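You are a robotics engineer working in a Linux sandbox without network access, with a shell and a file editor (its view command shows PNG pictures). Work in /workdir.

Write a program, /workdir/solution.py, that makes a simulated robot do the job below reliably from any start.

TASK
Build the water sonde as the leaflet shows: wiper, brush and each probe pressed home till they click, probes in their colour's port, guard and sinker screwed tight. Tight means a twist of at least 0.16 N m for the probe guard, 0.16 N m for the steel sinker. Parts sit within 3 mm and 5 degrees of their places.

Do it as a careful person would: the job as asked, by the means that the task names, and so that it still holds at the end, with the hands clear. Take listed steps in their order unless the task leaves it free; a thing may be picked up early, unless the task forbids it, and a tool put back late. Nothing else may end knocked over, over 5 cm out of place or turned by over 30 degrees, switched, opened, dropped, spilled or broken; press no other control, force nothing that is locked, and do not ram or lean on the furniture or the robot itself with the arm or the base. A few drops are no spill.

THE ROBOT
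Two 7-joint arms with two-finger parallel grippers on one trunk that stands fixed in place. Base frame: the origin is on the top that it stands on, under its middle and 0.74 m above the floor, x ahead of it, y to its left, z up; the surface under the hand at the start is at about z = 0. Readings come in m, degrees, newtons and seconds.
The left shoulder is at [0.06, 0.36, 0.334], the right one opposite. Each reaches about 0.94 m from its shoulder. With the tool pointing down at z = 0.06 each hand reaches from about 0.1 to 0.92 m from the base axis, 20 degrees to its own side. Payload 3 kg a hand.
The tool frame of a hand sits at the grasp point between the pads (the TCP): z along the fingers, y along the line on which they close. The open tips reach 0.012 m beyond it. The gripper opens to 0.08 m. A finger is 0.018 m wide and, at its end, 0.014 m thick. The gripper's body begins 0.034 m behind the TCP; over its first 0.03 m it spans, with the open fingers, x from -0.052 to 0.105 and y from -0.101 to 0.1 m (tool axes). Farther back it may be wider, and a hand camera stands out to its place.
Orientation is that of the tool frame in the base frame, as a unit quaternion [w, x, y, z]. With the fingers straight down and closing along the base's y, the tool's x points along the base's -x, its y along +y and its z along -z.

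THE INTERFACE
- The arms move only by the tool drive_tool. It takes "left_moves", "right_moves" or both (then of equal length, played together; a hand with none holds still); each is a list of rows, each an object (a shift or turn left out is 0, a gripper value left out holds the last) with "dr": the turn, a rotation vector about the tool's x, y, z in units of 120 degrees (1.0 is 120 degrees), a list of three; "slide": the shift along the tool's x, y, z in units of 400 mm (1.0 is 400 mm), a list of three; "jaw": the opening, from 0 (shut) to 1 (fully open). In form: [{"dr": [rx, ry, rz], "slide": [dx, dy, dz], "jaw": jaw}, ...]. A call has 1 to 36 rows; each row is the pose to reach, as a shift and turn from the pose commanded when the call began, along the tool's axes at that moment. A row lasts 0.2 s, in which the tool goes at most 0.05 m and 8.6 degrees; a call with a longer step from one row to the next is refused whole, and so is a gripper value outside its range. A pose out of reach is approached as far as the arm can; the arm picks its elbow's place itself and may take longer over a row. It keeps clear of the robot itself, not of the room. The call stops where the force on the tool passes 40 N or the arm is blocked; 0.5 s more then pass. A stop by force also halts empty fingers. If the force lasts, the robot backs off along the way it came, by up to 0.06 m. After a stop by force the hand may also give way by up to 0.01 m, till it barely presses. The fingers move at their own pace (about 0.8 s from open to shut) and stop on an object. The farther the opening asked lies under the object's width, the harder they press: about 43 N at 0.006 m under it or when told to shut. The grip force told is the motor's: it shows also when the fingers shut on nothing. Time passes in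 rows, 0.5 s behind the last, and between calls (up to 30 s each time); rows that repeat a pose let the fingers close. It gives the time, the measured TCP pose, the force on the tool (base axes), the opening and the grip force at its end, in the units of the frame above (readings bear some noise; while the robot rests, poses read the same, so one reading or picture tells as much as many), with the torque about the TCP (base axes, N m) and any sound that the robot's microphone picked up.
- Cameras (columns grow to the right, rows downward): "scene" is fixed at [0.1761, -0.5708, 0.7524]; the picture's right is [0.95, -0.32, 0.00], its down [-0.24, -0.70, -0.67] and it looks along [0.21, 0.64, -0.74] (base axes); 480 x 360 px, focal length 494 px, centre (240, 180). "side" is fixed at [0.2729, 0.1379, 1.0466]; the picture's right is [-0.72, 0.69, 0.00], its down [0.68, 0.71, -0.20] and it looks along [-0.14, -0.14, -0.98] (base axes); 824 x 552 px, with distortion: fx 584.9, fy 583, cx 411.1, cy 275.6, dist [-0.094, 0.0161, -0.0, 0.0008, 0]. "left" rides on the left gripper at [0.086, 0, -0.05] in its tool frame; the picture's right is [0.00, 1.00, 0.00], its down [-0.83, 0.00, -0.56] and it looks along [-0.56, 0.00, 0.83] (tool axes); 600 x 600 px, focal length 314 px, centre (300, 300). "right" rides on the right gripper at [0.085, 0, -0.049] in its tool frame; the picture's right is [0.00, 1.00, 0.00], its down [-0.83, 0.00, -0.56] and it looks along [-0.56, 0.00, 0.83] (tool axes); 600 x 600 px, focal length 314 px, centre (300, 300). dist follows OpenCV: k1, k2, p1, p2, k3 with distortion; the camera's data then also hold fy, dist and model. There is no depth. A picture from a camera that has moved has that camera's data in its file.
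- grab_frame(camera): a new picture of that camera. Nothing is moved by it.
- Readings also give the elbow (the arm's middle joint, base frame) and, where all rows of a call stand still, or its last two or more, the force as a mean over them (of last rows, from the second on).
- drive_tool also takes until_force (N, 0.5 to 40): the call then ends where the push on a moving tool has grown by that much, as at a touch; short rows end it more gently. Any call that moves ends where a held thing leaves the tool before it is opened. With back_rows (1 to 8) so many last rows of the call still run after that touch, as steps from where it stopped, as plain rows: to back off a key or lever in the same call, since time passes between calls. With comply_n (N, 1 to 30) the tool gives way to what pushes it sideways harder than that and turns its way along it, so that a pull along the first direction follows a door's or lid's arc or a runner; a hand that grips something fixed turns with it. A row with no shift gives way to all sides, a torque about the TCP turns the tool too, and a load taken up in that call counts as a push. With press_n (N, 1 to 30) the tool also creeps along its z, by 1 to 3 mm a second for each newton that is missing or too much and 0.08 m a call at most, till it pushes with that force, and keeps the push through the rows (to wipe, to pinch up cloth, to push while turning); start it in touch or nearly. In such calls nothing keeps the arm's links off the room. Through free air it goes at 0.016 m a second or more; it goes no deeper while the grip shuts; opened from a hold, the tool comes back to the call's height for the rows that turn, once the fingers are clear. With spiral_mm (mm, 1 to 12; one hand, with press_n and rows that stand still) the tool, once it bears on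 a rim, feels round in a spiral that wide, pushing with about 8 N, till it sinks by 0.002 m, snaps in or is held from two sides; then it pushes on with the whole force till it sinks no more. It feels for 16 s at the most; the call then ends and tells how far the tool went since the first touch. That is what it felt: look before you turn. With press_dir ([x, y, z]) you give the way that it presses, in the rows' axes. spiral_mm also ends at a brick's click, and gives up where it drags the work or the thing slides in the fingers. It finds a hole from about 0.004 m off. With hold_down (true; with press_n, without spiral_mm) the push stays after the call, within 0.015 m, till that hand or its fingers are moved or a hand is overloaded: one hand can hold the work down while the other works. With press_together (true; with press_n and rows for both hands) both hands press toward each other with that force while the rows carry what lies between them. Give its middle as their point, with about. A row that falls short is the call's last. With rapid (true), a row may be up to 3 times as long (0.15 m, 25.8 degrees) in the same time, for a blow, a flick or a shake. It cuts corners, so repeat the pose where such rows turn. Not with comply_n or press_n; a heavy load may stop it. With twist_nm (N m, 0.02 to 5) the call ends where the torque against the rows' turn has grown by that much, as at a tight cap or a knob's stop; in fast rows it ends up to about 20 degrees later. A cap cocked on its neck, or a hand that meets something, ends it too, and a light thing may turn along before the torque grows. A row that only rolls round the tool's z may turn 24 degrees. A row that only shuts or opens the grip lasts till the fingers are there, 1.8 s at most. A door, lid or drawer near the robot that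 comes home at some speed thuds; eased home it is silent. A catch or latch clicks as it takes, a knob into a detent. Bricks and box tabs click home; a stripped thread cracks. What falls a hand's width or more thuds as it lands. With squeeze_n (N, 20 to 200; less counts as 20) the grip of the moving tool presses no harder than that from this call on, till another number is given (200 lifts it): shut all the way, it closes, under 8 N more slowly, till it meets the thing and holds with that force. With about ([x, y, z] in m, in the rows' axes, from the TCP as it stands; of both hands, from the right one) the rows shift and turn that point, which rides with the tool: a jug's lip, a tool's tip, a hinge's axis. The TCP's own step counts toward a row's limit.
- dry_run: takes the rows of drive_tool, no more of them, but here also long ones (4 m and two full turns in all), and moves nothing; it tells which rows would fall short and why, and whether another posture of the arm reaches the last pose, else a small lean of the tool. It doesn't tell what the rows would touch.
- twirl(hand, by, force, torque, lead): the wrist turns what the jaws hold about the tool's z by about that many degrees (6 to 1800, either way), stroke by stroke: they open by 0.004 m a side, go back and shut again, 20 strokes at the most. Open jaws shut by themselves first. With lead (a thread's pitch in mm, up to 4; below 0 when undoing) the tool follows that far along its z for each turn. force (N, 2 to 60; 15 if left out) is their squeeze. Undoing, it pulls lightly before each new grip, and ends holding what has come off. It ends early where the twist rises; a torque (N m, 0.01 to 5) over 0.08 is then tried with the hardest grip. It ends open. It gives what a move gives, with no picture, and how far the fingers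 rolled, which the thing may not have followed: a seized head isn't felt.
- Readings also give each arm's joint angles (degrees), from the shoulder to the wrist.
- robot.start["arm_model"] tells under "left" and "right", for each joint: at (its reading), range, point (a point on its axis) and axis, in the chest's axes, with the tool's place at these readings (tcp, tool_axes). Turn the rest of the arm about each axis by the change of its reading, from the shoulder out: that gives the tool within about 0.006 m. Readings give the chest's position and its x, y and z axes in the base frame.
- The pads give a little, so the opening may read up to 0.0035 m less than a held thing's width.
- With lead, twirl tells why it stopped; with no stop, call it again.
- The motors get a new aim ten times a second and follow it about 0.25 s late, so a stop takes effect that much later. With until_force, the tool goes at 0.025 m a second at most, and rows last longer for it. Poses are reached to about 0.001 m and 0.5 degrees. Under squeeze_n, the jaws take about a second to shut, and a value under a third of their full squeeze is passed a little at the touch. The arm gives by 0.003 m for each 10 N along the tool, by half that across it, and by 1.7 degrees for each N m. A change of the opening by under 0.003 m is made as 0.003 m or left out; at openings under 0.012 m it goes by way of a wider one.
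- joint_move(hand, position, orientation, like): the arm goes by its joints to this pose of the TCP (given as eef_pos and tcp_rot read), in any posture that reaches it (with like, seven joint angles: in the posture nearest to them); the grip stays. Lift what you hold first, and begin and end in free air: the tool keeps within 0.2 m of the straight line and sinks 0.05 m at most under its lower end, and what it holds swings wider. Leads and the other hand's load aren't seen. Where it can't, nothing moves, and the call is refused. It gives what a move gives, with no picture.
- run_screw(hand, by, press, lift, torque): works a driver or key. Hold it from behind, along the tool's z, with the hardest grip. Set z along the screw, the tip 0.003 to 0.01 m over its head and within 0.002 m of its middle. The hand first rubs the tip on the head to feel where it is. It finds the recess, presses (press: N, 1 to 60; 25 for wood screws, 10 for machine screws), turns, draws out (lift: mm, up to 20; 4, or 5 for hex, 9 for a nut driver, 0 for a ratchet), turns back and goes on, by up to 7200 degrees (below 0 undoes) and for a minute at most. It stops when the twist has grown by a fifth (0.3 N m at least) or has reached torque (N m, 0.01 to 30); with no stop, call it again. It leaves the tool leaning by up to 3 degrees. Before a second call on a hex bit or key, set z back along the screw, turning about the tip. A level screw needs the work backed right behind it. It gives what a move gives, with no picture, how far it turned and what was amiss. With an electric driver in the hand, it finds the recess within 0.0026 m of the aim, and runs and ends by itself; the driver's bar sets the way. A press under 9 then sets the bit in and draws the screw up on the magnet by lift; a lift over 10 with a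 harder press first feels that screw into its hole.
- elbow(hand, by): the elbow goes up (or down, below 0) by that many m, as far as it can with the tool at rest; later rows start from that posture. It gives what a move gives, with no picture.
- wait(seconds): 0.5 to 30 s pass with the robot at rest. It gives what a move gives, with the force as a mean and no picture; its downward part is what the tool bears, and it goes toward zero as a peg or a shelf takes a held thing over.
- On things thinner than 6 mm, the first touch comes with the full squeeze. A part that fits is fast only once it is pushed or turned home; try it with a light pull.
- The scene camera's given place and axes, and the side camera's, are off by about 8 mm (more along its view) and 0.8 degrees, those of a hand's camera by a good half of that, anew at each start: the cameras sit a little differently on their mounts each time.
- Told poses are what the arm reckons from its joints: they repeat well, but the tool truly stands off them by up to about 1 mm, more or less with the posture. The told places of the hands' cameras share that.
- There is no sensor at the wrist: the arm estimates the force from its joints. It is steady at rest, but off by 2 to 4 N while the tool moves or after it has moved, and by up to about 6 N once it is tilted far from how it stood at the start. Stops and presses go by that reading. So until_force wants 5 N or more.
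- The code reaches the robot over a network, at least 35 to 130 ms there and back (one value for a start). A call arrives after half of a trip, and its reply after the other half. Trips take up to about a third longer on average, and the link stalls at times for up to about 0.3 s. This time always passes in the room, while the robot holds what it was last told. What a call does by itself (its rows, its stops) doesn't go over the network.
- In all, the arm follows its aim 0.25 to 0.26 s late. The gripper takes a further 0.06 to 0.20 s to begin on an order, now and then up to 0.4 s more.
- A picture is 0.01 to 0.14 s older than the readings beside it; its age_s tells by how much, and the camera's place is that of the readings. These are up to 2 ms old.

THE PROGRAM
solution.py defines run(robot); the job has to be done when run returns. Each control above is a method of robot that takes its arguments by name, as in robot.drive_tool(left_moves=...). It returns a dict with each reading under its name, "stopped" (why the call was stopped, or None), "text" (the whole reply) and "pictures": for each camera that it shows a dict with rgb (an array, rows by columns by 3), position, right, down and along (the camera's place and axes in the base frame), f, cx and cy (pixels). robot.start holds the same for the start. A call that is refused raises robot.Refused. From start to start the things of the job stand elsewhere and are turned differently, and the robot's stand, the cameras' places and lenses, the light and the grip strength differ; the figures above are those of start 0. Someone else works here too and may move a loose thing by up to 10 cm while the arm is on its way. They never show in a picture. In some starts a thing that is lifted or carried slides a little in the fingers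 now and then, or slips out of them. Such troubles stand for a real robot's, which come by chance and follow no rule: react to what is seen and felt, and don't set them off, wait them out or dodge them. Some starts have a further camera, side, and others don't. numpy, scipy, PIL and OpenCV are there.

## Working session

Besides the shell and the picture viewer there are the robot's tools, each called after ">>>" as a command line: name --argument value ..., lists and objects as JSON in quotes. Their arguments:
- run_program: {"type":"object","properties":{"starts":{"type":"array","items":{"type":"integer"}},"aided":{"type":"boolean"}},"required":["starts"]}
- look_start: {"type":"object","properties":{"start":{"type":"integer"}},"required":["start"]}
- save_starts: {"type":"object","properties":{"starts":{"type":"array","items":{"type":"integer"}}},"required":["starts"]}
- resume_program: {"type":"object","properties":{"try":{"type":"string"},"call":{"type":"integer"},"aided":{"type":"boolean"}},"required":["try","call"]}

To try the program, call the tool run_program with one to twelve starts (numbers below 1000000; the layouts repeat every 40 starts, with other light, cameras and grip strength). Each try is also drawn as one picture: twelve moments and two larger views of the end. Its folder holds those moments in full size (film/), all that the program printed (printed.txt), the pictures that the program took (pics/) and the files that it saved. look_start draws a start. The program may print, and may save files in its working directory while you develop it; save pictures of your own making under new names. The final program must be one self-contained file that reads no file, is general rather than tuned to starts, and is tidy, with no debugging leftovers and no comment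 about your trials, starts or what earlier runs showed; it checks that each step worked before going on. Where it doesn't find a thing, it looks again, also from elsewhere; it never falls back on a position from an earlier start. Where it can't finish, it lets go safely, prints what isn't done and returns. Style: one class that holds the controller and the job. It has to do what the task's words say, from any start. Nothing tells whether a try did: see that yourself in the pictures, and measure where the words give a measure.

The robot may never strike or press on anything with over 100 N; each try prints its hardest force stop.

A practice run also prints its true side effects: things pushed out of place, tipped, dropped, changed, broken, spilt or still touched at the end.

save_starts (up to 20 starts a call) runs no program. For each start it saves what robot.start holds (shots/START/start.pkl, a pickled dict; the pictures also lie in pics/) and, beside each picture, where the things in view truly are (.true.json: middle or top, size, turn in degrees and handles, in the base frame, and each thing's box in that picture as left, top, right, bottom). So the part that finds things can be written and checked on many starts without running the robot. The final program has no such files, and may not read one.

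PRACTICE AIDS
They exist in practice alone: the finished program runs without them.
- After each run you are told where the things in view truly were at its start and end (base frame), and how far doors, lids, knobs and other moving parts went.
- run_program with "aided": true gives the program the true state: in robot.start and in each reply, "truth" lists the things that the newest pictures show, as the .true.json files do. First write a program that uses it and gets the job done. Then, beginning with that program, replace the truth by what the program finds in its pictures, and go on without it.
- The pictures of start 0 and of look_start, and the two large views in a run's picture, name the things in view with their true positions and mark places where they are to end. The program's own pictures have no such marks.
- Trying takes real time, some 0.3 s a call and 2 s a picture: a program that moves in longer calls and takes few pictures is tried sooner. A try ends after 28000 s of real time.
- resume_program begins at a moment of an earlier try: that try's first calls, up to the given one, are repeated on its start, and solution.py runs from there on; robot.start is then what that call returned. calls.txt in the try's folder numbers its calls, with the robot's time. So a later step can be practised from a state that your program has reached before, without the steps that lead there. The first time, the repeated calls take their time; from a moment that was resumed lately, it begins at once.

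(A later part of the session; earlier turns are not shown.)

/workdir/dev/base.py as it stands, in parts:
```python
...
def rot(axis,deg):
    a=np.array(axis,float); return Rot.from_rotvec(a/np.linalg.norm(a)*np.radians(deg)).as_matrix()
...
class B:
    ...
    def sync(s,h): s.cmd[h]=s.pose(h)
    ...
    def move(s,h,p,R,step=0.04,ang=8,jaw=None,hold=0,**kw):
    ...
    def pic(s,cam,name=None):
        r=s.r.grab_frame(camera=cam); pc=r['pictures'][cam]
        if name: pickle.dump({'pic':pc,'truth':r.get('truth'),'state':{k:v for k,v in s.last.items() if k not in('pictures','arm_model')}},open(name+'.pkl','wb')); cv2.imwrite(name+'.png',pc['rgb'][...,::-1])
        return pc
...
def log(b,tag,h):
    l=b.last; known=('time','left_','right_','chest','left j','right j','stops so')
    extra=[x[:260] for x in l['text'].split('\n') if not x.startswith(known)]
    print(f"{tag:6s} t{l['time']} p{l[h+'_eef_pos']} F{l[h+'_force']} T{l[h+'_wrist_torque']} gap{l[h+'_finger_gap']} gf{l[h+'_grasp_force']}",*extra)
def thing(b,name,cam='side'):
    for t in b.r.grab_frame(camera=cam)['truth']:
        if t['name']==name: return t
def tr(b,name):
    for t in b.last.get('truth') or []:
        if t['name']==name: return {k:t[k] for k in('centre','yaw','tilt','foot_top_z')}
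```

View /workdir/start0/pics/000_scene.png

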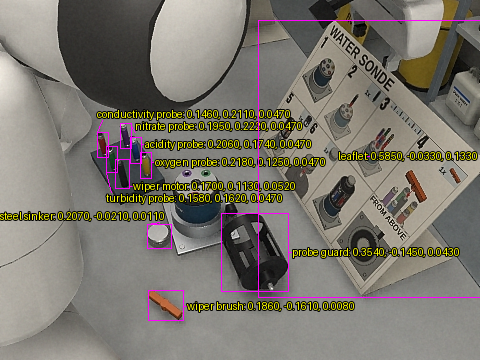

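View /workdir/start0/pics/000_side.png

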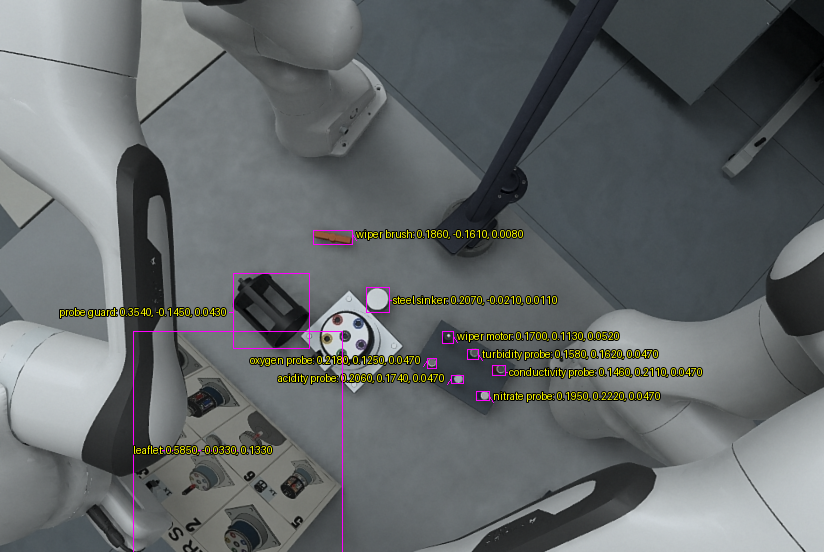

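```bash
cd /workdir; ls runs/011_start0 runs/011_start0/*/ | head -80; tail -30 runs/011_start0/printed.txt; tail -12 runs/011_start0/calls.txt; cat dev/ex6.py; cat dev/grid.py; cat shots/0/pics/*side*.true.json | head -60
```

```text
runs/011_start0:
calls.txt
film
film.png
pics
printed.txt
s_held.pkl
s_held.png
s_on.pkl
s_on.png
s_over.pkl
s_over.png
s_pre.pkl
s_pre.png
s_top.pkl
s_top.png
solution.py

runs/011_start0/film/:
00_84s.png
01_95s.png
02_100s.png
03_111s.png
04_118s.png
05_134s.png
06_143s.png
07_159s.png
08_168s.png
09_264s.png
10_279s.png
11_298s.png

runs/011_start0/pics/:
167_left.json
167_left.png
170_left.json
170_left.png
178_left.json
178_left.png
181_left.json
181_left.png
185_left.json
185_left.png
186_left.json
186_left.png
192_left.json
192_left.png
194_left.json
194_left.png
197_left.json
197_left.png
199_left.json
199_left.png
202_left.json
202_left.png
twirl  t225.6 p[0.2898, -0.0001, 0.2102] F[-0.8, 0.2, -0.1] T[0.05, 0.04, 0.05] gap0.0493 gf0.0 fingers rolled: 900.0 strokes: 6
([0.29, 0.0, 0.162], 41.0, 0) [56.6, -9.5, 1.0, 149.6, -0.8, 39.7, -182.3]
twirl  t263.7 p[0.2896, -0.0002, 0.2091] F[-1.4, 0.1, -0.4] T[0.14, -0.03, 0.05] gap0.0484 gf0.1 fingers rolled: 322.0 strokes: 4 stopped: the twist at the wrist rose to the torque asked for
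([0.29, 0.0, 0.161], 98.0, 0) [45.8, -9.6, 12.0, 149.8, 2.2, 39.2, -108.7]
shut   t265.4 p[0.2897, -0.0002, 0.2091] F[-1.5, 0.2, -0.4] T[0.15, -0.02, 0.02] gap0.031 gf43.2
1 0.32 -108.8 None | 2 0.33 -110.1 None | 3 0.32 -110.9 None | 4 0.27 -111.9 None | 5 0.33 -112.9 None | 6 0.28 -113.9 None | ([0.29, 0.0, 0.161], 93.0, 0)
hov    t282.1 p[0.165, -0.0206, 0.1061] F[-1.4, -0.6, -0.3] T[0.12, -0.01, -0.06] gap0.0641 gf0.0
[ 0.207 -0.021  0.016]
at     t285.0 p[0.2072, -0.0212, 0.0158] F[-1.5, 0.7, -0.5] T[-0.04, -0.12, -0.02] gap0.0641 gf0.0
shut   t286.7 p[0.2072, -0.0211, 0.0159] F[-1.6, 1.7, 0.6] T[-0.1, -0.08, -0.03] gap0.0412 gf42.7
up     t289.5 p[0.1995, -0.0196, 0.2896] F[-1.9, 0.0, -3.0] T[-0.01, -0.01, -0.08] gap0.0412 gf43.4
touch  t294.3 p[0.2903, -0.0001, 0.2344] F[-3.5, -0.9, -2.9] T[0.24, 0.0, 0.06] gap0.0412 gf42.7 stopped in row 14 (left hand): the force on the tool changed by as much as was asked; the commanded pose now lies on the row's line, as far along as the tool got
{'name': 'steel sinker', 'centre': [0.29, 0.0, 0.229], 'size': [0.042, 0.042, 0.022], 'yaw': 79.0, 'tilt': 0, 'foot_top_z': [0.218, 0.24]}
{'name': 'steel sinker', 'centre': [0.29, 0.0, 0.229], 'size': [0.042, 0.042, 0.022], 'yaw': 79.0, 'tilt': 0, 'foot_top_z': [0.218, 0.24]}
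158 287.7 s drive_tool
159 289.5 s drive_tool
160 289.6 s grab_frame
161 290.8 s drive_tool
162 290.8 s grab_frame
163 294.3 s drive_tool
164 294.4 s grab_frame
165 295.4 s drive_tool
166 295.4 s grab_frame
167 296.8 s drive_tool
168 297.6 s drive_tool
169 297.7 s grab_frame
def park(b,h):
    q=np.array([60,0,-100,100,0,80,0.]); E,W,p,R=fk(h,q); jm(b,h,p[0],R[0],q); b.show('park',h)
def run(robot):
    b=B(robot); np.set_printoptions(precision=4,suppress=True,linewidth=200); h='right'
    S=np.array([0.2904,0.0002,0.105])
    def push(g,R,name):
        b.move(h,g+[0,0,0.003],R,hold=1); log(b,'over',h)
        b.move(h,g-[0,0,0.015],R,step=0.003,until_force=7); log(b,'touch',h)
        b.move(h,b.cmd[h][0],R,hold=8,press_n=30); log(b,'press',h)
        for k in range(4):
            if b.last.get('heard'): break
            b.move(h,b.cmd[h][0]-[0,0,0.001],b.cmd[h][1],hold=1); log(b,'more',h)
        b.sync(h); b.move(h,b.cmd[h][0],b.cmd[h][1],hold=3,press_n=2); log(b,'ease',h)
        p1,R1=b.cmd[h]
        b.move(h,p1,R1,jaw=0.3); log(b,'open',h); b.sync(h); b.move(h,p1+[0,0,0.06],R1); print(thing(b,name,h))
    for name,c,ang,yaw in [('nitrate probe',[0.195,0.222],108,108)]:
        zg=0.066; R=down(90); p=np.array([c[0],c[1],zg])
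        b.move(h,p+[0,0,0.18],R,step=0.05); b.move(h,p+[0,0,0.04],R,jaw=0.4); b.move(h,p,R,step=0.02); log(b,'at',h)
        b.move(h,p,R,jaw=0); b.move(h,p+[0,0,0.18],R); log(b,'lift',h)
        port=S+0.029*np.array([np.cos(np.radians(ang)),np.sin(np.radians(ang)),0])
        R=down(yaw); g=port+[0,0,zg-0.01]
        b.move(h,[g[0],g[1],zg+0.18],R); push(g,R,name)
    b.move(h,[0.35,-0.25,0.3],down(90))
    ax=np.array([np.sin(np.radians(2.2)),-np.cos(np.radians(2.2)),0]); o=np.array([0.354,-0.145,0.0425])-0.0655*ax
    t=np.radians(45); z=-ax*np.sin(t)-np.array([0,0,1])*np.cos(t); x=-ax*np.cos(t)+np.array([0,0,1])*np.sin(t); R=np.stack([x,np.cross(z,x),z],1)
    p=o+0.118*ax
    print(jm(b,h,p-0.06*z+[0,0,0.1],R)); b.move(h,p-0.06*z,R,jaw=0.65)
    b.move(h,p,R,step=0.02); b.move(h,p,R,jaw=0); log(b,'shut',h)
    b.move(h,p+[0,0,0.15],R)
    R2=rot(np.cross(ax,[0,0,1]),90)@R; p2=np.array([0.42,-0.3,0.118])
    b.move(h,p2+[0,0,0.1],R2)
    b.move(h,p2+[0,0,0.003],R2); b.move(h,p2-[0,0,0.01],R2,step=0.003,until_force=6); log(b,'set',h)
    p3=b.cmd[h][0]; b.move(h,p3,R2,jaw=0.7); b.move(h,p3-0.04*R2[:,2]+[0,0,0.02],R2); b.move(h,p3+[0,0.03,0.22],R2)
    park(b,h); h='left'; S=np.array([0.2893,-0.0008,0.105])
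    jm(b,h,[0.25,-0.1,0.3],down(-55))
    for k in range(3):
        t=thing(b,'wiper brush',h) or t; c=np.array(t['centre']); R=down(t['yaw']-180); p=np.array([c[0],c[1],0.0145]); print(t)
        b.move(h,p+[0,0,(0.2,0.1,0.04)[k]],R,jaw=0.4); log(b,'hov',h)
    b.pic(h,'b_pre'); b.move(h,p,R,step=0.01); log(b,'at',h); b.move(h,p,R,jaw=0); log(b,'shut',h)
    b.move(h,p+[0,0,0.22],R); b.pic(h,'b_held'); R=down(-90); g=np.array([S[0],S[1],0.177+0.0145]); b.move(h,g+[0,0,0.04],R); b.pic(h,'b_over'); push(g,R,'wiper brush'); b.pic(h,'b_on')
    R=down(-60); b.move(h,[0.42,-0.3,0.25],R,jaw=0.7); c=thing(b,'probe guard',h)['centre']
    p=np.array([c[0],c[1],0.115]); b.move(h,p+[0,0,0.06],R); b.pic(h,'g_up'); b.move(h,p,R,step=0.02); b.move(h,p,R,jaw=0); log(b,'shut',h)
    b.move(h,p+[0,0,0.21],R); b.pic(h,'g_held'); g=np.array([S[0],S[1],0.105+0.115]); b.move(h,g+[0,0,0.1],R,hold=1); b.pic(h,'g_over'); print(thing(b,'probe guard',h))
    b.move(h,g+[0,0,0.004],R,step=0.01,until_force=7);  log(b,'down',h); b.move(h,g-[0,0,0.03],R,step=0.003,until_force=7); log(b,'touch',h); b.pic(h,'g_on'); print(thing(b,'probe guard',h))
    for k in range(2):
        b.last=robot.twirl(hand=h,by=180,force=20,torque=0.22,lead=2); log(b,'twirl',h); print(thing(b,'probe guard',h),b.last[h+'_joint angles'])
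import sys,cv2,numpy as np
# grid.py out cols scale files...
out,cols,sc=sys.argv[1],int(sys.argv[2]),float(sys.argv[3]); ims=[]
for f in sys.argv[4:]:
    im=cv2.imread(f)
    if im.shape[:2]==(600,600): im=im[::-1,::-1]
    im=np.ascontiguousarray(cv2.resize(im,None,fx=sc,fy=sc,interpolation=cv2.INTER_AREA)); cv2.putText(im,f.split('/')[-1][:-4],(3,16),0,0.55,(0,255,255),1); ims.append(im)
h=max(i.shape[0] for i in ims);w=max(i.shape[1] for i in ims); M=np.zeros(((len(ims)+cols-1)//cols*h,cols*w,3),np.uint8)
for k,i in enumerate(ims): M[k//cols*h:k//cols*h+i.shape[0],k%cols*w:k%cols*w+i.shape[1]]=i
cv2.imwrite(out,M)
{"time_s": 0.0, "things": [{"name": "wiper motor", "centre": [0.17, 0.113, 0.052], "size": [0.015, 0.015, 0.084], "yaw": -76.0, "tilt": 0, "foot_top_z": [0.01, 0.094], "box": [442, 331, 453, 343]}, {"name": "acidity probe", "centre": [0.206, 0.174, 0.047], "size": [0.014, 0.014, 0.074], "yaw": -76.0, "tilt": 0, "foot_top_z": [0.01, 0.084], "box": [451, 375, 463, 383]}, {"name": "conductivity probe", "centre": [0.146, 0.211, 0.047], "size": [0.014, 0.014, 0.074], "yaw": -76.0, "tilt": 0, "foot_top_z": [0.01, 0.084], "box": [492, 365, 505, 375]}, {"name": "oxygen probe", "centre": [0.218, 0.125, 0.047], "size": [0.014, 0.014, 0.074], "yaw": -76.0, "tilt": 0, "foot_top_z": [0.01, 0.084], "box": [427, 358, 436, 368]}, {"name": "turbidity probe", "centre": [0.158, 0.162, 0.047], "size": [0.014, 0.014, 0.074], "yaw": -76.0, "tilt": 0, "foot_top_z": [0.01, 0.084], "box": [467, 349, 478, 359]}, {"name": "nitrate probe", "centre": [0.195, 0.222, 0.047], "size": [0.014, 0.014, 0.074], "yaw": -76.0, "tilt": 0, "foot_top_z": [0.01, 0.084], "box": [476, 391, 489, 400]}, {"name": "wiper brush", "centre": [0.186, -0.161, 0.008], "size": [0.068, 0.015, 0.015], "yaw": 125.0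, "tilt": 0, "foot_top_z": [0.0, 0.015], "box": [313, 230, 352, 244]}, {"name": "probe guard", "centre": [0.354, -0.145, 0.043], "size": [0.085, 0.085, 0.131], "yaw": -6.0, "tilt": 90, "foot_top_z": [0.0, 0.085], "box": [233, 273, 309, 348]}, {"name": "steel sinker", "centre": [0.207, -0.021, 0.011], "size": [0.042, 0.042, 0.022], "yaw": 79.0, "tilt": 0, "foot_top_z": [0.0, 0.022], "box": [366, 287, 389, 312]}, {"name": "leaflet", "centre": [0.585, -0.033, 0.133], "size": [0.42, 0.193, 0.265], "yaw": -85.0, "tilt": 0, "foot_top_z": [0.0, 0.265], "box": [133, 331, 342, 568]}, {"name": "bleed knob", "centre": [0.39, 0.46, 0.01], "size": [0.026, 0.026, 0.019], "yaw": -90.0, "tilt": 0, "foot_top_z": [0.0, 0.019]}, {"name": "vacuum gauge", "centre": [0.4, 0.55, 0.017], "size": [0.044, 0.044, 0.033], "yaw": -90.0, "tilt": 0, "foot_top_z": [0.0, 0.033]}, {"name": "cartridge block", "centre": [0.27, 0.51, 0.009], "size": [0.18, 0.095, 0.018], "yaw": -90.0, "tilt": 0, "foot_top_z": [0.0, 0.018]}]}
```

```bash
cd /workdir; cat > dev/ex8.py <<'EOF'
def run(robot):
    b=B(robot); np.set_printoptions(precision=4,suppress=True,linewidth=200); h='left'
    def tw(name,**k):
        b.last=robot.twirl(hand=h,**k); log(b,'twirl',h); t=thing(b,name,h); print(t and (t['centre'],t['yaw'],t['tilt']),b.last[h+'_joint angles']); b.sync(h)
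    def probe(name,n,step,jaw):
        p,R=b.cmd[h]; b.move(h,p,R,jaw=jaw,squeeze_n=200); log(b,'shut',h)
        for k in range(1,n+1):
            b.move(h,p,R@rot([0,0,1],k*step),hold=1); print(k,b.last[h+'_wrist_torque'][2],b.last[h+'_joint angles'][6],b.last.get('heard'),end=' | ')
            if abs(b.last[h+'_wrist_torque'][2])>0.7: break
        t=thing(b,name,h); print(t and (t['centre'],t['yaw'],t['tilt']))
    log(b,'start',h); print(b.last[h+'_joint angles'])
    probe('steel sinker',4,1.0,0.8)
    probe('steel sinker',4,-1.0,0.8)
    probe('steel sinker',4,2.0,0)
    for k in range(5):
        tw('steel sinker',by=450,force=20,torque=0.25,lead=1.25)
        if b.last['fingers rolled']<440: break
    probe('steel sinker',8,2.0,0)
    p,R=b.cmd[h]; b.move(h,p,R,jaw=0.8); b.move(h,p+[0,0,0.07],R); b.pic(h,'s_top')
EOF
cat dev/base.py dev/kin.py dev/ex8.py > solution.py
```

```text
(no output)
```

>>> resume_program --try "runs/011_start0" --call 168 --aided true

```text
start 0: the program ran to its end; ended at 416 s after 37 calls; force stops 0; side effects: none; picture: runs/012_start0/film.png
truly, at the start (base frame, m): wiper motor middle [0.17, 0.113, 0.052], turned -76.0 degrees; acidity probe middle [0.206, 0.174, 0.047], turned -76.0 degrees; conductivity probe middle [0.146, 0.211, 0.047], turned -76.0 degrees; oxygen probe middle [0.218, 0.125, 0.047], turned -76.0 degrees; turbidity probe middle [0.158, 0.162, 0.047], turned -76.0 degrees; nitrate probe middle [0.195, 0.222, 0.047], turned -76.0 degrees; wiper brush middle [0.186, -0.161, 0.008], turned 125.0 degrees; probe guard middle [0.354, -0.145, 0.043], turned -6.0 degrees; steel sinker middle [0.207, -0.021, 0.011], turned 79.0 degrees; leaflet middle [0.585, -0.033, 0.133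], turned -85.0 degrees; bleed knob middle [0.39, 0.46, 0.01], turned -90.0 degrees; vacuum gauge middle [0.4, 0.55, 0.017], turned -90.0 degrees; cartridge block middle [0.27, 0.51, 0.009], turned -90.0 degrees
truly, at the end (base frame, m): conductivity probe middle [0.146, 0.21, 0.047], turned -76.0 degrees; turbidity probe middle [0.314, 0.017, 0.13], turned -11.0 degrees; nitrate probe middle [0.281, 0.028, 0.13], turned -61.0 degrees; probe guard middle [0.29, 0.0, 0.161], turned 92.0 degrees; steel sinker middle [0.29, 0.0, 0.225], turned 78.0 degrees; probe block middle [0.182, 0.168, 0.011], turned -76.0 degrees; leaflet middle [0.585, -0.033, 0.133], turned -85.0 degrees
start  t297.6 p[0.2897, -0.0011, 0.2349] F[-0.8, 0.6, 0.2] T[0.0, -0.03, 0.04] gap0.0641 gf0.0
[18.5, -15.7, 39.7, 147.9, 14.0, 45.1, 47.2]
shut   t298.4 p[0.2897, -0.001, 0.235] F[-0.9, 0.7, 0.1] T[0.0, -0.03, 0.05] gap0.0641 gf0.1
1 0.03 45.9 None | 2 -0.01 45.0 None | 3 -0.01 44.1 None | 4 0.02 43.1 None | ([0.29, 0.0, 0.229], 79.0, 0)
shut   t303.2 p[0.2898, -0.0003, 0.2347] F[-0.8, 0.8, -0.5] T[-0.03, -0.11, 0.02] gap0.0641 gf0.0
1 0.04 44.1 None | 2 0.05 45.0 None | 3 0.03 46.0 None | 4 0.02 46.9 None | ([0.29, 0.0, 0.229], 79.0, 0)
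shut   t308.9 p[0.2898, -0.0, 0.2347] F[-0.4, 0.6, 0.3] T[0.04, 0.01, 0.0] gap0.0412 gf43.8
1 0.06 45.2 None | 2 0.02 43.3 None | 3 0.06 41.4 None | 4 0.04 39.3 None | ([0.29, 0.0, 0.229], 71.0, 0)
twirl  t344.1 p[0.2898, -0.0005, 0.2325] F[-0.5, -0.9, -0.6] T[0.04, 0.1, -0.04] gap0.0632 gf0.0 fingers rolled: 450.0 strokes: 4
([0.29, 0.0, 0.227], -19.0, 0) [34.6, -13.2, 23.1, 148.5, 8.0, 43.7, -46.7]
twirl  t376.6 p[0.2904, -0.0002, 0.2312] F[-1.5, 0.4, 0.3] T[-0.1, -0.01, 0.08] gap0.0632 gf0.1 fingers rolled: 450.0 strokes: 4
([0.29, 0.0, 0.226], -109.0, 0) [45.8, -12.1, 11.5, 148.3, 4.7, 43.8, -134.3]
twirl  t403.8 p[0.2898, -0.0004, 0.2308] F[-0.8, -0.9, -1.4] T[0.14, -0.08, 0.06] gap0.0629 gf0.1 fingers rolled: 165.0 strokes: 3 stopped: the twist at the wrist rose to the torque asked for
([0.29, 0.0, 0.225], 81.0, 0) [38.4, -12.4, 19.2, 148.3, 6.9, 43.9, -65.8]
shut   t405.6 p[0.2897, -0.0004, 0.2308] F[-0.8, -0.8, -1.3] T[0.14, -0.08, 0.05] gap0.0418 gf43.2
1 0.33 -67.1 None | 2 0.38 -68.9 None | 3 0.57 -70.2 None | 4 0.51 -72.0 None | 5 0.45 -74.2 None | 6 0.37 -76.0 None | 7 0.15 -78.2 None | 8 0.21 -80.0 None | ([0.29, 0.0, 0.225], 78.0, 0)
```

```bash
cd /workdir; tail -12 runs/010_start0/printed.txt; cat > dev/ex9.py <<'EOF'
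def run(robot):
    b=B(robot); np.set_printoptions(precision=4,suppress=True,linewidth=200); h='left'
    def st(tag,name='probe guard'):
        l=b.last; t=tr(b,name); print(tag,l['time'],'z',l[h+'_eef_pos'][2],'F',l[h+'_force'],'T',l[h+'_wrist_torque'],'q7',l[h+'_joint angles'][6],'gap',l[h+'_finger_gap'],l.get('heard'),l['stopped'],t)
    def roll(deg,lead=0,jaw=None,per=24,**kw):
        n=int(np.ceil(abs(deg)/per)); rows=[{'dr':[0,0,deg*k/n/120],'slide':[0,0,lead*1e-3*deg*k/n/360/0.4]} for k in range(1,n+1)]
        b.last=robot.drive_tool(**{h+'_moves':rows},**kw)
    def jaw(v): b.last=robot.drive_tool(**{h+'_moves':[{'jaw':v}]})
    def tru():
        t=thing(b,'probe guard',h); print('   true',t and (t['centre'],t['yaw'],t['tilt']))
    st('start'); tru(); total=0
    for stroke in range(6):
        jaw(0.6); st('open'); q7=b.last[h+'_joint angles'][6]
        roll(-(95-q7)); st('back'); jaw(0); st('shut'); tru()
        for k in range(4):
            roll(70,1.5,twist_nm=0.15); total+=70; st(f'r{total}'); tru()
            if b.last['stopped']: break
        if b.last['stopped']: break
    for k in range(16):
        roll(3,1.5); st('fine'); tru()
        if abs(b.last[h+'_wrist_torque'][2])>0.8: break
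    jaw(0.6); st('open'); tru()
EOF
cat dev/base.py dev/kin.py dev/ex9.py > solution.py
```

```text
ease   t151.0 p[0.2897, -0.0012, 0.1821] F[-0.3, -1.6, 3.0] T[-0.12, -0.06, 0.01] gap0.0139 gf42.8
open   t152.0 p[0.2887, -0.001, 0.1808] F[-0.4, 0.3, 0.5] T[0.04, -0.03, 0.01] gap0.0238 gf0.0
{'name': 'wiper brush', 'centre': [0.29, -0.001, 0.176], 'size': [0.068, 0.015, 0.015], 'yaw': 90.0, 'tilt': 1, 'foot_top_z': [0.168, 0.184]}
shut   t159.3 p[0.4226, -0.2989, 0.1139] F[0.1, 0.5, -0.4] T[0.03, 0.12, 0.08] gap0.0319 gf43.2
{'name': 'probe guard', 'centre': [0.29, -0.001, 0.272], 'size': [0.085, 0.085, 0.131], 'yaw': 93.0, 'tilt': 0, 'foot_top_z': [0.206, 0.337]}
down   t168.3 p[0.2902, -0.0009, 0.2237] F[-1.4, 0.1, -0.3] T[0.05, 0.03, 0.08] gap0.0319 gf43.3
touch  t170.0 p[0.29, -0.0002, 0.2132] F[-0.9, 0.6, 1.5] T[0.1, 0.11, 0.07] gap0.0319 gf43.0 stopped in row 5 (left hand): the force on the tool changed by as much as was asked; the commanded pose now lies on the row's line, as far along as the tool got
{'name': 'probe guard', 'centre': [0.29, 0.0, 0.165], 'size': [0.085, 0.085, 0.131], 'yaw': 92.0, 'tilt': 0, 'foot_top_z': [0.1, 0.231]}
twirl  t178.3 p[0.2898, -0.0001, 0.2125] F[-1.3, -0.3, 0.0] T[0.07, 0.09, 0.06] gap0.049 gf0.0 fingers rolled: 180.0 strokes: 2
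{'name': 'probe guard', 'centre': [0.29, 0.0, 0.164], 'size': [0.085, 0.085, 0.131], 'yaw': -88.0, 'tilt': 0, 'foot_top_z': [0.099, 0.23]} [65.0, -9.7, -7.6, 149.4, -2.2, 40.3, -180.9]
twirl  t203.5 p[0.2898, -0.0004, 0.2123] F[0.0, -0.4, 0.5] T[0.06, 0.04, 0.02] gap0.0493 gf0.2 fingers rolled: 180.0 strokes: 3
{'name': 'probe guard', 'centre': [0.29, 0.0, 0.164], 'size': [0.085, 0.085, 0.131], 'yaw': 134.0, 'tilt': 0, 'foot_top_z': [0.098, 0.229]} [60.3, -9.6, -2.8, 149.4, -1.7, 40.3, -181.4]
```

>>> resume_program --try "runs/010_start0" --call 135 --aided true

```text
start 0: the program ran to its end; ended at 223 s after 77 calls; force stops 0; side effects: none; picture: runs/013_start0/film.png
truly, at the start (base frame, m): wiper motor middle [0.17, 0.113, 0.052], turned -76.0 degrees; acidity probe middle [0.206, 0.174, 0.047], turned -76.0 degrees; conductivity probe middle [0.146, 0.211, 0.047], turned -76.0 degrees; oxygen probe middle [0.218, 0.125, 0.047], turned -76.0 degrees; turbidity probe middle [0.158, 0.162, 0.047], turned -76.0 degrees; nitrate probe middle [0.195, 0.222, 0.047], turned -76.0 degrees; wiper brush middle [0.186, -0.161, 0.008], turned 125.0 degrees; probe guard middle [0.354, -0.145, 0.043], turned -6.0 degrees; steel sinker middle [0.207, -0.021, 0.011], turned 79.0 degrees; leaflet middle [0.585, -0.033, 0.133], turned -85.0 degrees; bleed knob middle [0.39, 0.46, 0.01], turned -90.0 degrees; vacuum gauge middle [0.4, 0.55, 0.017], turned -90.0 degrees; cartridge block middle [0.27, 0.51, 0.009], turned -90.0 degrees
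truly, at the end (base frame, m): wiper motor middle [0.29, -0.001, 0.135], turned -46.0 degrees; acidity probe middle [0.262, 0.0, 0.13], turned -50.0 degrees; conductivity probe middle [0.146, 0.21, 0.047], turned -76.0 degrees; turbidity probe middle [0.314, 0.017, 0.13], turned -11.0 degrees; nitrate probe middle [0.281, 0.028, 0.13], turned -61.0 degrees; wiper brush middle [0.29, -0.001, 0.176], turned 90.0 degrees; probe guard middle [0.29, 0.0, 0.162], turned -49.0 degrees; steel sinker middle [0.207, -0.021, 0.011], turned 79.0 degrees; probe block middle [0.182, 0.168, 0.011], turned -76.0 degrees; leaflet middle [0.585, -0.033, 0.133], turned -85.0 degrees
one {'centre': [0.29, 0.0, 0.162], 'yaw': -19.0, 'tilt': 0, 'foot_top_z': [0.096, 0.227]}
   true ([0.29, 0.0, 0.162], -19.0, 0)
fine 213.9 z 0.2097 F [-1.0, -0.8, -0.8] T [0.21, -0.07, 0.07] q7 23.3 gap 0.0313 None None {'centre': [0.29, 0.0, 0.162], 'yaw': -22.0, 'tilt': 0, 'foot_top_z': [0.096, 0.227]}
   true ([0.29, 0.0, 0.162], -22.0, 0)
fine 214.8 z 0.2097 F [-0.5, -1.0, -1.4] T [0.25, -0.07, 0.05] q7 20.4 gap 0.0313 None None {'centre': [0.29, 0.0, 0.162], 'yaw': -25.0, 'tilt': 0, 'foot_top_z': [0.096, 0.227]}
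   true ([0.29, 0.0, 0.162], -25.0, 0)
fine 215.6 z 0.2097 F [-0.8, -0.1, -1.0] T [0.16, -0.12, -0.01] q7 17.3 gap 0.0313 None None {'centre': [0.29, 0.0, 0.162], 'yaw': -28.0, 'tilt': 0, 'foot_top_z': [0.096, 0.227]}
   true ([0.29, 0.0, 0.162], -28.0, 0)
fine 216.5 z 0.2096 F [-1.0, 0.5, -0.4] T [0.06, -0.11, 0.01] q7 14.3 gap 0.0313 None None {'centre': [0.29, 0.0, 0.162], 'yaw': -31.0, 'tilt': 0, 'foot_top_z': [0.096, 0.227]}
   true ([0.29, 0.0, 0.162], -31.0, 0)
fine 217.3 z 0.2096 F [0.0, 0.7, 0.3] T [0.04, 0.12, 0.01] q7 11.4 gap 0.0313 None None {'centre': [0.29, 0.0, 0.162], 'yaw': -34.0, 'tilt': 0, 'foot_top_z': [0.096, 0.227]}
   true ([0.29, 0.0, 0.162], -34.0, 0)
fine 218.2 z 0.2096 F [-0.1, 0.9, 0.3] T [0.0, 0.04, 0.05] q7 8.3 gap 0.0313 None None {'centre': [0.29, 0.0, 0.162], 'yaw': -37.0, 'tilt': 0, 'foot_top_z': [0.096, 0.227]}
   true ([0.29, 0.0, 0.162], -37.0, 0)
fine 219.1 z 0.2096 F [-0.9, 0.7, 0.7] T [-0.02, -0.09, 0.08] q7 5.4 gap 0.0313 None None {'centre': [0.29, 0.0, 0.162], 'yaw': -40.0, 'tilt': 0, 'foot_top_z': [0.096, 0.227]}
   true ([0.29, 0.0, 0.162], -40.0, 0)
fine 220.0 z 0.2096 F [-0.9, 0.6, 0.2] T [0.05, -0.12, 0.02] q7 2.6 gap 0.0313 None None {'centre': [0.29, 0.0, 0.162], 'yaw': -43.0, 'tilt': 0, 'foot_top_z': [0.096, 0.227]}
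   true ([0.29, 0.0, 0.162], -43.0, 0)
fine 220.8 z 0.2096 F [-1.7, 0.3, -0.4] T [0.02, -0.17, 0.05] q7 -0.4 gap 0.0313 None None {'centre': [0.29, 0.0, 0.162], 'yaw': -46.0, 'tilt': 0, 'foot_top_z': [0.096, 0.227]}
   true ([0.29, 0.0, 0.162], -46.0, 0)
fine 221.7 z 0.2096 F [-1.5, 0.9, 0.1] T [0.01, -0.07, -0.04] q7 -3.4 gap 0.0313 None None {'centre': [0.29, 0.0, 0.162], 'yaw': -49.0, 'tilt': 0, 'foot_top_z': [0.096, 0.227]}
   true ([0.29, 0.0, 0.162], -49.0, 0)
open 222.8 z 0.2095 F [-1.3, 1.0, -0.2] T [0.01, -0.08, -0.02] q7 -3.4 gap 0.0484 None None {'centre': [0.29, 0.0, 0.162], 'yaw': -49.0, 'tilt': 0, 'foot_top_z': [0.096, 0.227]}
   true ([0.29, 0.0, 0.162], -49.0, 0)
```

```bash
cd /workdir; sed -e "s/{'centre.*//" runs/013_start0/printed.txt | paste - - | cut -c1-220 | head -40
```

```text
start 170.0 z 0.2134 F [-0.9, 0.6, 1.5] T [0.1, 0.11, 0.07] q7 -0.9 gap 0.0319 None stopped in row 5 (left hand): the force on the tool changed by as much as was asked; the commanded pose now lies on the row's line, as f
open 171.1 z 0.2133 F [-0.7, 0.2, 1.0] T [0.09, 0.11, 0.06] q7 -0.9 gap 0.0478 None None 	back 172.5 z 0.2134 F [0.4, -0.8, 0.8] T [0.13, 0.1, 0.11] q7 93.1 gap 0.0478 None None 
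shut 173.7 z 0.2134 F [-2.7, 0.7, 1.3] T [0.13, 0.06, 0.13] q7 93.0 gap 0.0316 None None 	   true ([0.29, 0.0, 0.165], 95.0, 0)
r70 175.0 z 0.2131 F [-3.1, 4.3, 2.2] T [0.11, -0.03, 0.08] q7 25.1 gap 0.0316 None None 	   true ([0.29, 0.0, 0.165], 25.0, 0)
r140 176.3 z 0.2126 F [-1.3, 3.5, 1.0] T [-0.03, -0.3, 0.0] q7 -44.1 gap 0.0316 None None 	   true ([0.29, 0.0, 0.165], -45.0, 0)
r210 177.6 z 0.2123 F [-1.5, 3.7, 0.1] T [-0.22, -0.09, 0.04] q7 -112.8 gap 0.0316 None None 	   true ([0.29, 0.0, 0.164], -115.0, 0)
r280 178.8 z 0.212 F [-0.8, 0.3, -1.0] T [0.06, 0.11, 0.07] q7 -181.9 gap 0.0316 None None 	   true ([0.29, 0.0, 0.164], 175.0, 0)
open 179.9 z 0.2119 F [-0.5, 0.4, -1.1] T [0.06, 0.11, 0.1] q7 -181.8 gap 0.0476 None None 	back 182.9 z 0.2121 F [-0.4, -0.4, -0.4] T [0.14, 0.07, -0.01] q7 90.6 gap 0.0476 None None 
shut 183.9 z 0.2121 F [-1.1, 0.8, 0.0] T [0.13, 0.08, 0.03] q7 90.3 gap 0.0319 None None 	   true ([0.29, 0.0, 0.164], -171.0, 0)
r350 185.1 z 0.2118 F [-0.4, 3.5, 0.5] T [0.36, -0.24, 0.01] q7 21.3 gap 0.0319 None None 	   true ([0.29, 0.0, 0.164], 119.0, 0)
r420 186.4 z 0.2115 F [-1.4, 0.6, 0.1] T [0.01, -0.26, -0.01] q7 -47.7 gap 0.0319 None None 	   true ([0.29, 0.0, 0.163], 49.0, 0)
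r490 187.7 z 0.2112 F [-1.4, -0.3, 0.0] T [-0.25, -0.06, -0.02] q7 -116.4 gap 0.0319 None None 	   true ([0.29, 0.0, 0.163], -21.0, 0)
r560 189.0 z 0.2109 F [-0.3, -0.2, 0.7] T [-0.04, 0.14, 0.0] q7 -184.7 gap 0.0319 None None 	   true ([0.29, 0.0, 0.163], -91.0, 0)
open 190.2 z 0.2108 F [-0.9, -1.0, 0.7] T [0.21, 0.04, 0.06] q7 -184.6 gap 0.0481 None None 	back 193.2 z 0.2111 F [0.0, 0.0, 1.0] T [-0.02, 0.16, -0.03] q7 89.8 gap 0.0481 None None 
shut 194.7 z 0.2111 F [-0.4, -0.3, 1.5] T [0.2, 0.14, -0.01] q7 89.3 gap 0.0313 None None 	   true ([0.29, 0.0, 0.163], -74.0, 0)
r630 196.4 z 0.2108 F [-0.9, -0.8, -1.0] T [0.36, 0.05, 0.0] q7 21.2 gap 0.0313 None None 	   true ([0.29, 0.0, 0.163], -144.0, 0)
r700 197.7 z 0.2106 F [-2.3, 0.7, 0.4] T [-0.01, -0.26, 0.01] q7 -47.6 gap 0.0313 None None 	   true ([0.29, 0.0, 0.162], 146.0, 0)
r770 198.9 z 0.2103 F [-1.2, 1.0, -0.5] T [-0.19, -0.17, -0.01] q7 -116.5 gap 0.0313 None None 	   true ([0.29, 0.0, 0.162], 76.0, 0)
r840 200.6 z 0.21 F [0.1, 4.2, 0.3] T [-0.24, -0.02, 0.06] q7 -186.1 gap 0.0313 None None 	   true ([0.29, 0.0, 0.162], 6.0, 0)
open 202.1 z 0.21 F [-1.1, -0.3, -0.2] T [0.09, -0.07, 0.02] q7 -186.2 gap 0.0484 None None 	back 205.2 z 0.21 F [-0.8, -1.0, 0.8] T [0.15, 0.03, -0.04] q7 89.7 gap 0.0484 None None 
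shut 206.3 z 0.21 F [-1.6, 1.2, 1.3] T [0.07, 0.02, -0.05] q7 89.6 gap 0.0313 None None 	   true ([0.29, 0.0, 0.162], 45.0, 0)
r910 207.8 z 0.2098 F [-1.6, -2.0, 0.0] T [0.34, -0.03, 0.1] q7 44.0 gap 0.0313 None stopped in row 3 (left hand): the torque grew by the amount asked; the commanded pose is now the measured one 	   true ([0.29, 0.0, 0.1
fine 208.6 z 0.2097 F [-0.3, -1.1, -0.1] T [0.26, 0.03, 0.09] q7 41.0 gap 0.0313 None None 	   true ([0.29, 0.0, 0.162], -4.0, 0)
fine 209.5 z 0.2097 F [-0.4, -0.6, -0.4] T [0.16, -0.03, 0.06] q7 37.9 gap 0.0313 None None 	   true ([0.29, 0.0, 0.162], -7.0, 0)
fine 210.4 z 0.2097 F [-0.7, -0.3, -0.4] T [0.16, -0.03, 0.04] q7 34.8 gap 0.0313 None None 	   true ([0.29, 0.0, 0.162], -10.0, 0)
fine 211.3 z 0.2097 F [-0.9, -0.4, -0.8] T [0.15, 0.03, 0.12] q7 32.2 gap 0.0313 None None 	   true ([0.29, 0.0, 0.162], -13.0, 0)
fine 212.2 z 0.2097 F [-0.9, -0.5, -1.1] T [0.09, 0.05, 0.1] q7 29.3 gap 0.0313 None None 	   true ([0.29, 0.0, 0.162], -16.0, 0)
fine 213.0 z 0.2097 F [-1.0, -0.3, -0.7] T [0.08, -0.01, 0.07] q7 26.2 gap 0.0313 None None 	   true ([0.29, 0.0, 0.162], -19.0, 0)
fine 213.9 z 0.2097 F [-1.0, -0.8, -0.8] T [0.21, -0.07, 0.07] q7 23.3 gap 0.0313 None None 	   true ([0.29, 0.0, 0.162], -22.0, 0)
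fine 214.8 z 0.2097 F [-0.5, -1.0, -1.4] T [0.25, -0.07, 0.05] q7 20.4 gap 0.0313 None None 	   true ([0.29, 0.0, 0.162], -25.0, 0)
fine 215.6 z 0.2097 F [-0.8, -0.1, -1.0] T [0.16, -0.12, -0.01] q7 17.3 gap 0.0313 None None 	   true ([0.29, 0.0, 0.162], -28.0, 0)
fine 216.5 z 0.2096 F [-1.0, 0.5, -0.4] T [0.06, -0.11, 0.01] q7 14.3 gap 0.0313 None None 	   true ([0.29, 0.0, 0.162], -31.0, 0)
fine 217.3 z 0.2096 F [0.0, 0.7, 0.3] T [0.04, 0.12, 0.01] q7 11.4 gap 0.0313 None None 	   true ([0.29, 0.0, 0.162], -34.0, 0)
fine 218.2 z 0.2096 F [-0.1, 0.9, 0.3] T [0.0, 0.04, 0.05] q7 8.3 gap 0.0313 None None 	   true ([0.29, 0.0, 0.162], -37.0, 0)
fine 219.1 z 0.2096 F [-0.9, 0.7, 0.7] T [-0.02, -0.09, 0.08] q7 5.4 gap 0.0313 None None 	   true ([0.29, 0.0, 0.162], -40.0, 0)
fine 220.0 z 0.2096 F [-0.9, 0.6, 0.2] T [0.05, -0.12, 0.02] q7 2.6 gap 0.0313 None None 	   true ([0.29, 0.0, 0.162], -43.0, 0)
fine 220.8 z 0.2096 F [-1.7, 0.3, -0.4] T [0.02, -0.17, 0.05] q7 -0.4 gap 0.0313 None None 	   true ([0.29, 0.0, 0.162], -46.0, 0)
fine 221.7 z 0.2096 F [-1.5, 0.9, 0.1] T [0.01, -0.07, -0.04] q7 -3.4 gap 0.0313 None None 	   true ([0.29, 0.0, 0.162], -49.0, 0)
open 222.8 z 0.2095 F [-1.3, 1.0, -0.2] T [0.01, -0.08, -0.02] q7 -3.4 gap 0.0484 None None 	   true ([0.29, 0.0, 0.162], -49.0, 0)
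```

```bash
cd /workdir; tail -3 runs/013_start0/calls.txt; cat > dev/ex10.py <<'EOF'
def run(robot):
    b=B(robot); np.set_printoptions(precision=4,suppress=True,linewidth=200); h='left'
    def st(tag,name='probe guard'):
        l=b.last; t=tr(b,name); print(tag,l['time'],'z',l[h+'_eef_pos'][2],'F',l[h+'_force'],'Tz',l[h+'_wrist_torque'][2],'q7',l[h+'_joint angles'][6],'gap',l[h+'_finger_gap'],l.get('heard') or '',(l['stopped'] or '')[:40],t and (t['yaw'],t['foot_top_z']))
    def roll(deg,lead=0,jaw=None,per=24,hold=0,**kw):
        n=int(np.ceil(abs(deg)/per)); rows=[{'dr':[0,0,deg*k/n/120],'slide':[0,0,lead*1e-3*deg*k/n/360/0.4]} for k in list(range(1,n+1))+[n]*hold]
        b.last=robot.drive_tool(**{h+'_moves':rows},**kw)
    def jaw(v): b.last=robot.drive_tool(**{h+'_moves':[{'jaw':v}]})
    b.last=robot.drive_tool(left_moves=[{'slide':[0,0,-0.0035/0.4]}]*4); print(b.last['text']); print(list(b.last))
    for k in range(3):
        b.last=robot.wait(seconds=0.5); st('wait')
    print(b.last['text'])
    roll(-95); st('back'); jaw(0); st('shut'); roll(100,1.5); st('r'); n=0
    for k in range(32):
        roll(6,1.5); st('fine')
        if b.last[h+'_wrist_torque'][2]>0.25: n+=1
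        if n>7: break
    for k in range(3):
        b.last=robot.wait(seconds=0.5); st('wait')
    jaw(0.6); st('open'); roll(-100); st('back'); jaw(0); st('shut')
    for k in range(8):
        roll(2,1.5); st('fine')
    jaw(0.6); st('open')
EOF
cat dev/base.py dev/kin.py dev/ex10.py > solution.py
```

```text
210 221.8 s grab_frame
211 222.8 s drive_tool
212 222.9 s grab_frame
```

>>> resume_program --try "runs/013_start0" --call 211 --aided true

```text
start 0: the program ran to its end; ended at 269 s after 48 calls; force stops 0; side effects: none; picture: runs/014_start0/film.png
truly, at the start (base frame, m): wiper motor middle [0.17, 0.113, 0.052], turned -76.0 degrees; acidity probe middle [0.206, 0.174, 0.047], turned -76.0 degrees; conductivity probe middle [0.146, 0.211, 0.047], turned -76.0 degrees; oxygen probe middle [0.218, 0.125, 0.047], turned -76.0 degrees; turbidity probe middle [0.158, 0.162, 0.047], turned -76.0 degrees; nitrate probe middle [0.195, 0.222, 0.047], turned -76.0 degrees; wiper brush middle [0.186, -0.161, 0.008], turned 125.0 degrees; probe guard middle [0.354, -0.145, 0.043], turned -6.0 degrees; steel sinker middle [0.207, -0.021, 0.011], turned 79.0 degrees; leaflet middle [0.585, -0.033, 0.133], turned -85.0 degrees; bleed knob middle [0.39, 0.46, 0.01], turned -90.0 degrees; vacuum gauge middle [0.4, 0.55, 0.017], turned -90.0 degrees; cartridge block middle [0.27, 0.51, 0.009], turned -90.0 degrees
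truly, at the end (base frame, m): wiper motor middle [0.29, -0.001, 0.135], turned -46.0 degrees; acidity probe middle [0.262, 0.0, 0.13], turned -50.0 degrees; conductivity probe middle [0.146, 0.21, 0.047], turned -76.0 degrees; nitrate probe middle [0.281, 0.028, 0.13], turned -61.0 degrees; wiper brush middle [0.29, -0.001, 0.176], turned 90.0 degrees; probe guard middle [0.29, 0.0, 0.161], turned 92.0 degrees; steel sinker middle [0.207, -0.021, 0.011], turned 79.0 degrees; probe block middle [0.182, 0.168, 0.011], turned -76.0 degrees; leaflet middle [0.585, -0.033, 0.133], turned -85.0 degrees
0.2126 F [2.2, -0.6, 0.1] Tz 0.04 q7 -97.4 gap 0.0313   (120.0, [0.095, 0.226])
fine 244.6 z 0.2126 F [2.0, -1.4, -0.2] Tz 0.05 q7 -102.8 gap 0.0313   (115.0, [0.095, 0.226])
fine 245.4 z 0.2126 F [1.5, -1.1, 0.4] Tz 0.18 q7 -108.8 gap 0.0313   (109.0, [0.095, 0.226])
fine 246.2 z 0.2126 F [2.4, -2.0, -0.5] Tz 0.3 q7 -114.5 gap 0.0313   (103.0, [0.095, 0.226])
fine 247.0 z 0.2125 F [2.2, -2.9, -0.3] Tz 0.32 q7 -120.4 gap 0.0313   (98.0, [0.095, 0.226])
fine 247.8 z 0.2125 F [3.6, -3.1, -0.4] Tz 0.23 q7 -126.5 gap 0.031   (92.0, [0.095, 0.226])
fine 249.4 z 0.2125 F [-1.8, -1.6, -0.3] Tz 0.75 q7 -131.3 gap 0.031   (92.0, [0.095, 0.226])
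fine 250.2 z 0.2127 F [-1.5, -0.4, 0.1] Tz 0.78 q7 -137.5 gap 0.0313   (92.0, [0.095, 0.226])
fine 251.0 z 0.2128 F [-0.9, 0.1, -0.3] Tz 0.49 q7 -143.7 gap 0.0313   (92.0, [0.095, 0.226])
fine 251.8 z 0.2129 F [0.0, -0.2, -0.6] Tz 0.31 q7 -149.8 gap 0.031   (92.0, [0.095, 0.226])
fine 252.5 z 0.213 F [0.4, -1.9, 0.0] Tz 0.9 q7 -154.9 gap 0.0313   (92.0, [0.095, 0.226])
fine 253.3 z 0.2131 F [-0.8, -2.7, 0.3] Tz 0.69 q7 -161.4 gap 0.0313   (92.0, [0.095, 0.226])
wait 254.4 z 0.2131 F [-1.1, -2.7, 0.3] Tz 0.62 q7 -161.5 gap 0.0313   (92.0, [0.095, 0.226])
wait 255.5 z 0.2131 F [-1.3, -2.7, 0.2] Tz 0.62 q7 -161.5 gap 0.0313   (92.0, [0.095, 0.226])
wait 256.6 z 0.2131 F [-1.1, -2.5, 0.2] Tz 0.59 q7 -161.5 gap 0.0313   (92.0, [0.095, 0.226])
open 258.3 z 0.2127 F [-1.6, -1.7, -0.1] Tz 0.03 q7 -162.4 gap 0.0484   (92.0, [0.095, 0.226])
back 259.9 z 0.2127 F [-0.9, -0.6, 0.5] Tz 0.03 q7 -63.7 gap 0.0484   (92.0, [0.095, 0.226])
shut 261.6 z 0.2127 F [1.2, -2.1, 0.4] Tz 0.01 q7 -63.9 gap 0.031   (92.0, [0.095, 0.226])
fine 262.4 z 0.2127 F [-1.5, -0.6, 0.8] Tz 0.73 q7 -64.4 gap 0.031   (92.0, [0.095, 0.226])
fine 263.1 z 0.2127 F [-1.6, -0.2, 0.0] Tz 0.96 q7 -66.2 gap 0.031   (92.0, [0.095, 0.226])
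fine 264.0 z 0.2127 F [-1.4, -1.1, 0.0] Tz 1.0 q7 -68.2 gap 0.0313   (92.0, [0.095, 0.226])
fine 264.8 z 0.2127 F [1.4, -2.5, -0.3] Tz 0.83 q7 -70.1 gap 0.0313   (92.0, [0.095, 0.226])
fine 265.6 z 0.2127 F [2.6, -1.5, 0.0] Tz 0.76 q7 -72.5 gap 0.0313   (92.0, [0.095, 0.226])
fine 266.4 z 0.2127 F [1.5, 0.1, 0.1] Tz 0.59 q7 -74.4 gap 0.0313   (92.0, [0.095, 0.226])
fine 267.2 z 0.2127 F [2.5, -1.4, 0.1] Tz 0.59 q7 -76.5 gap 0.0313   (92.0, [0.095, 0.226])
fine 268.0 z 0.213 F [1.8, 0.3, -0.2] Tz 0.52 q7 -78.5 gap 0.0313   (92.0, [0.095, 0.226])
open 268.9 z 0.2129 F [-1.3, -0.5, -0.1] Tz 0.07 q7 -79.4 gap 0.0481   (92.0, [0.095, 0.226])
```

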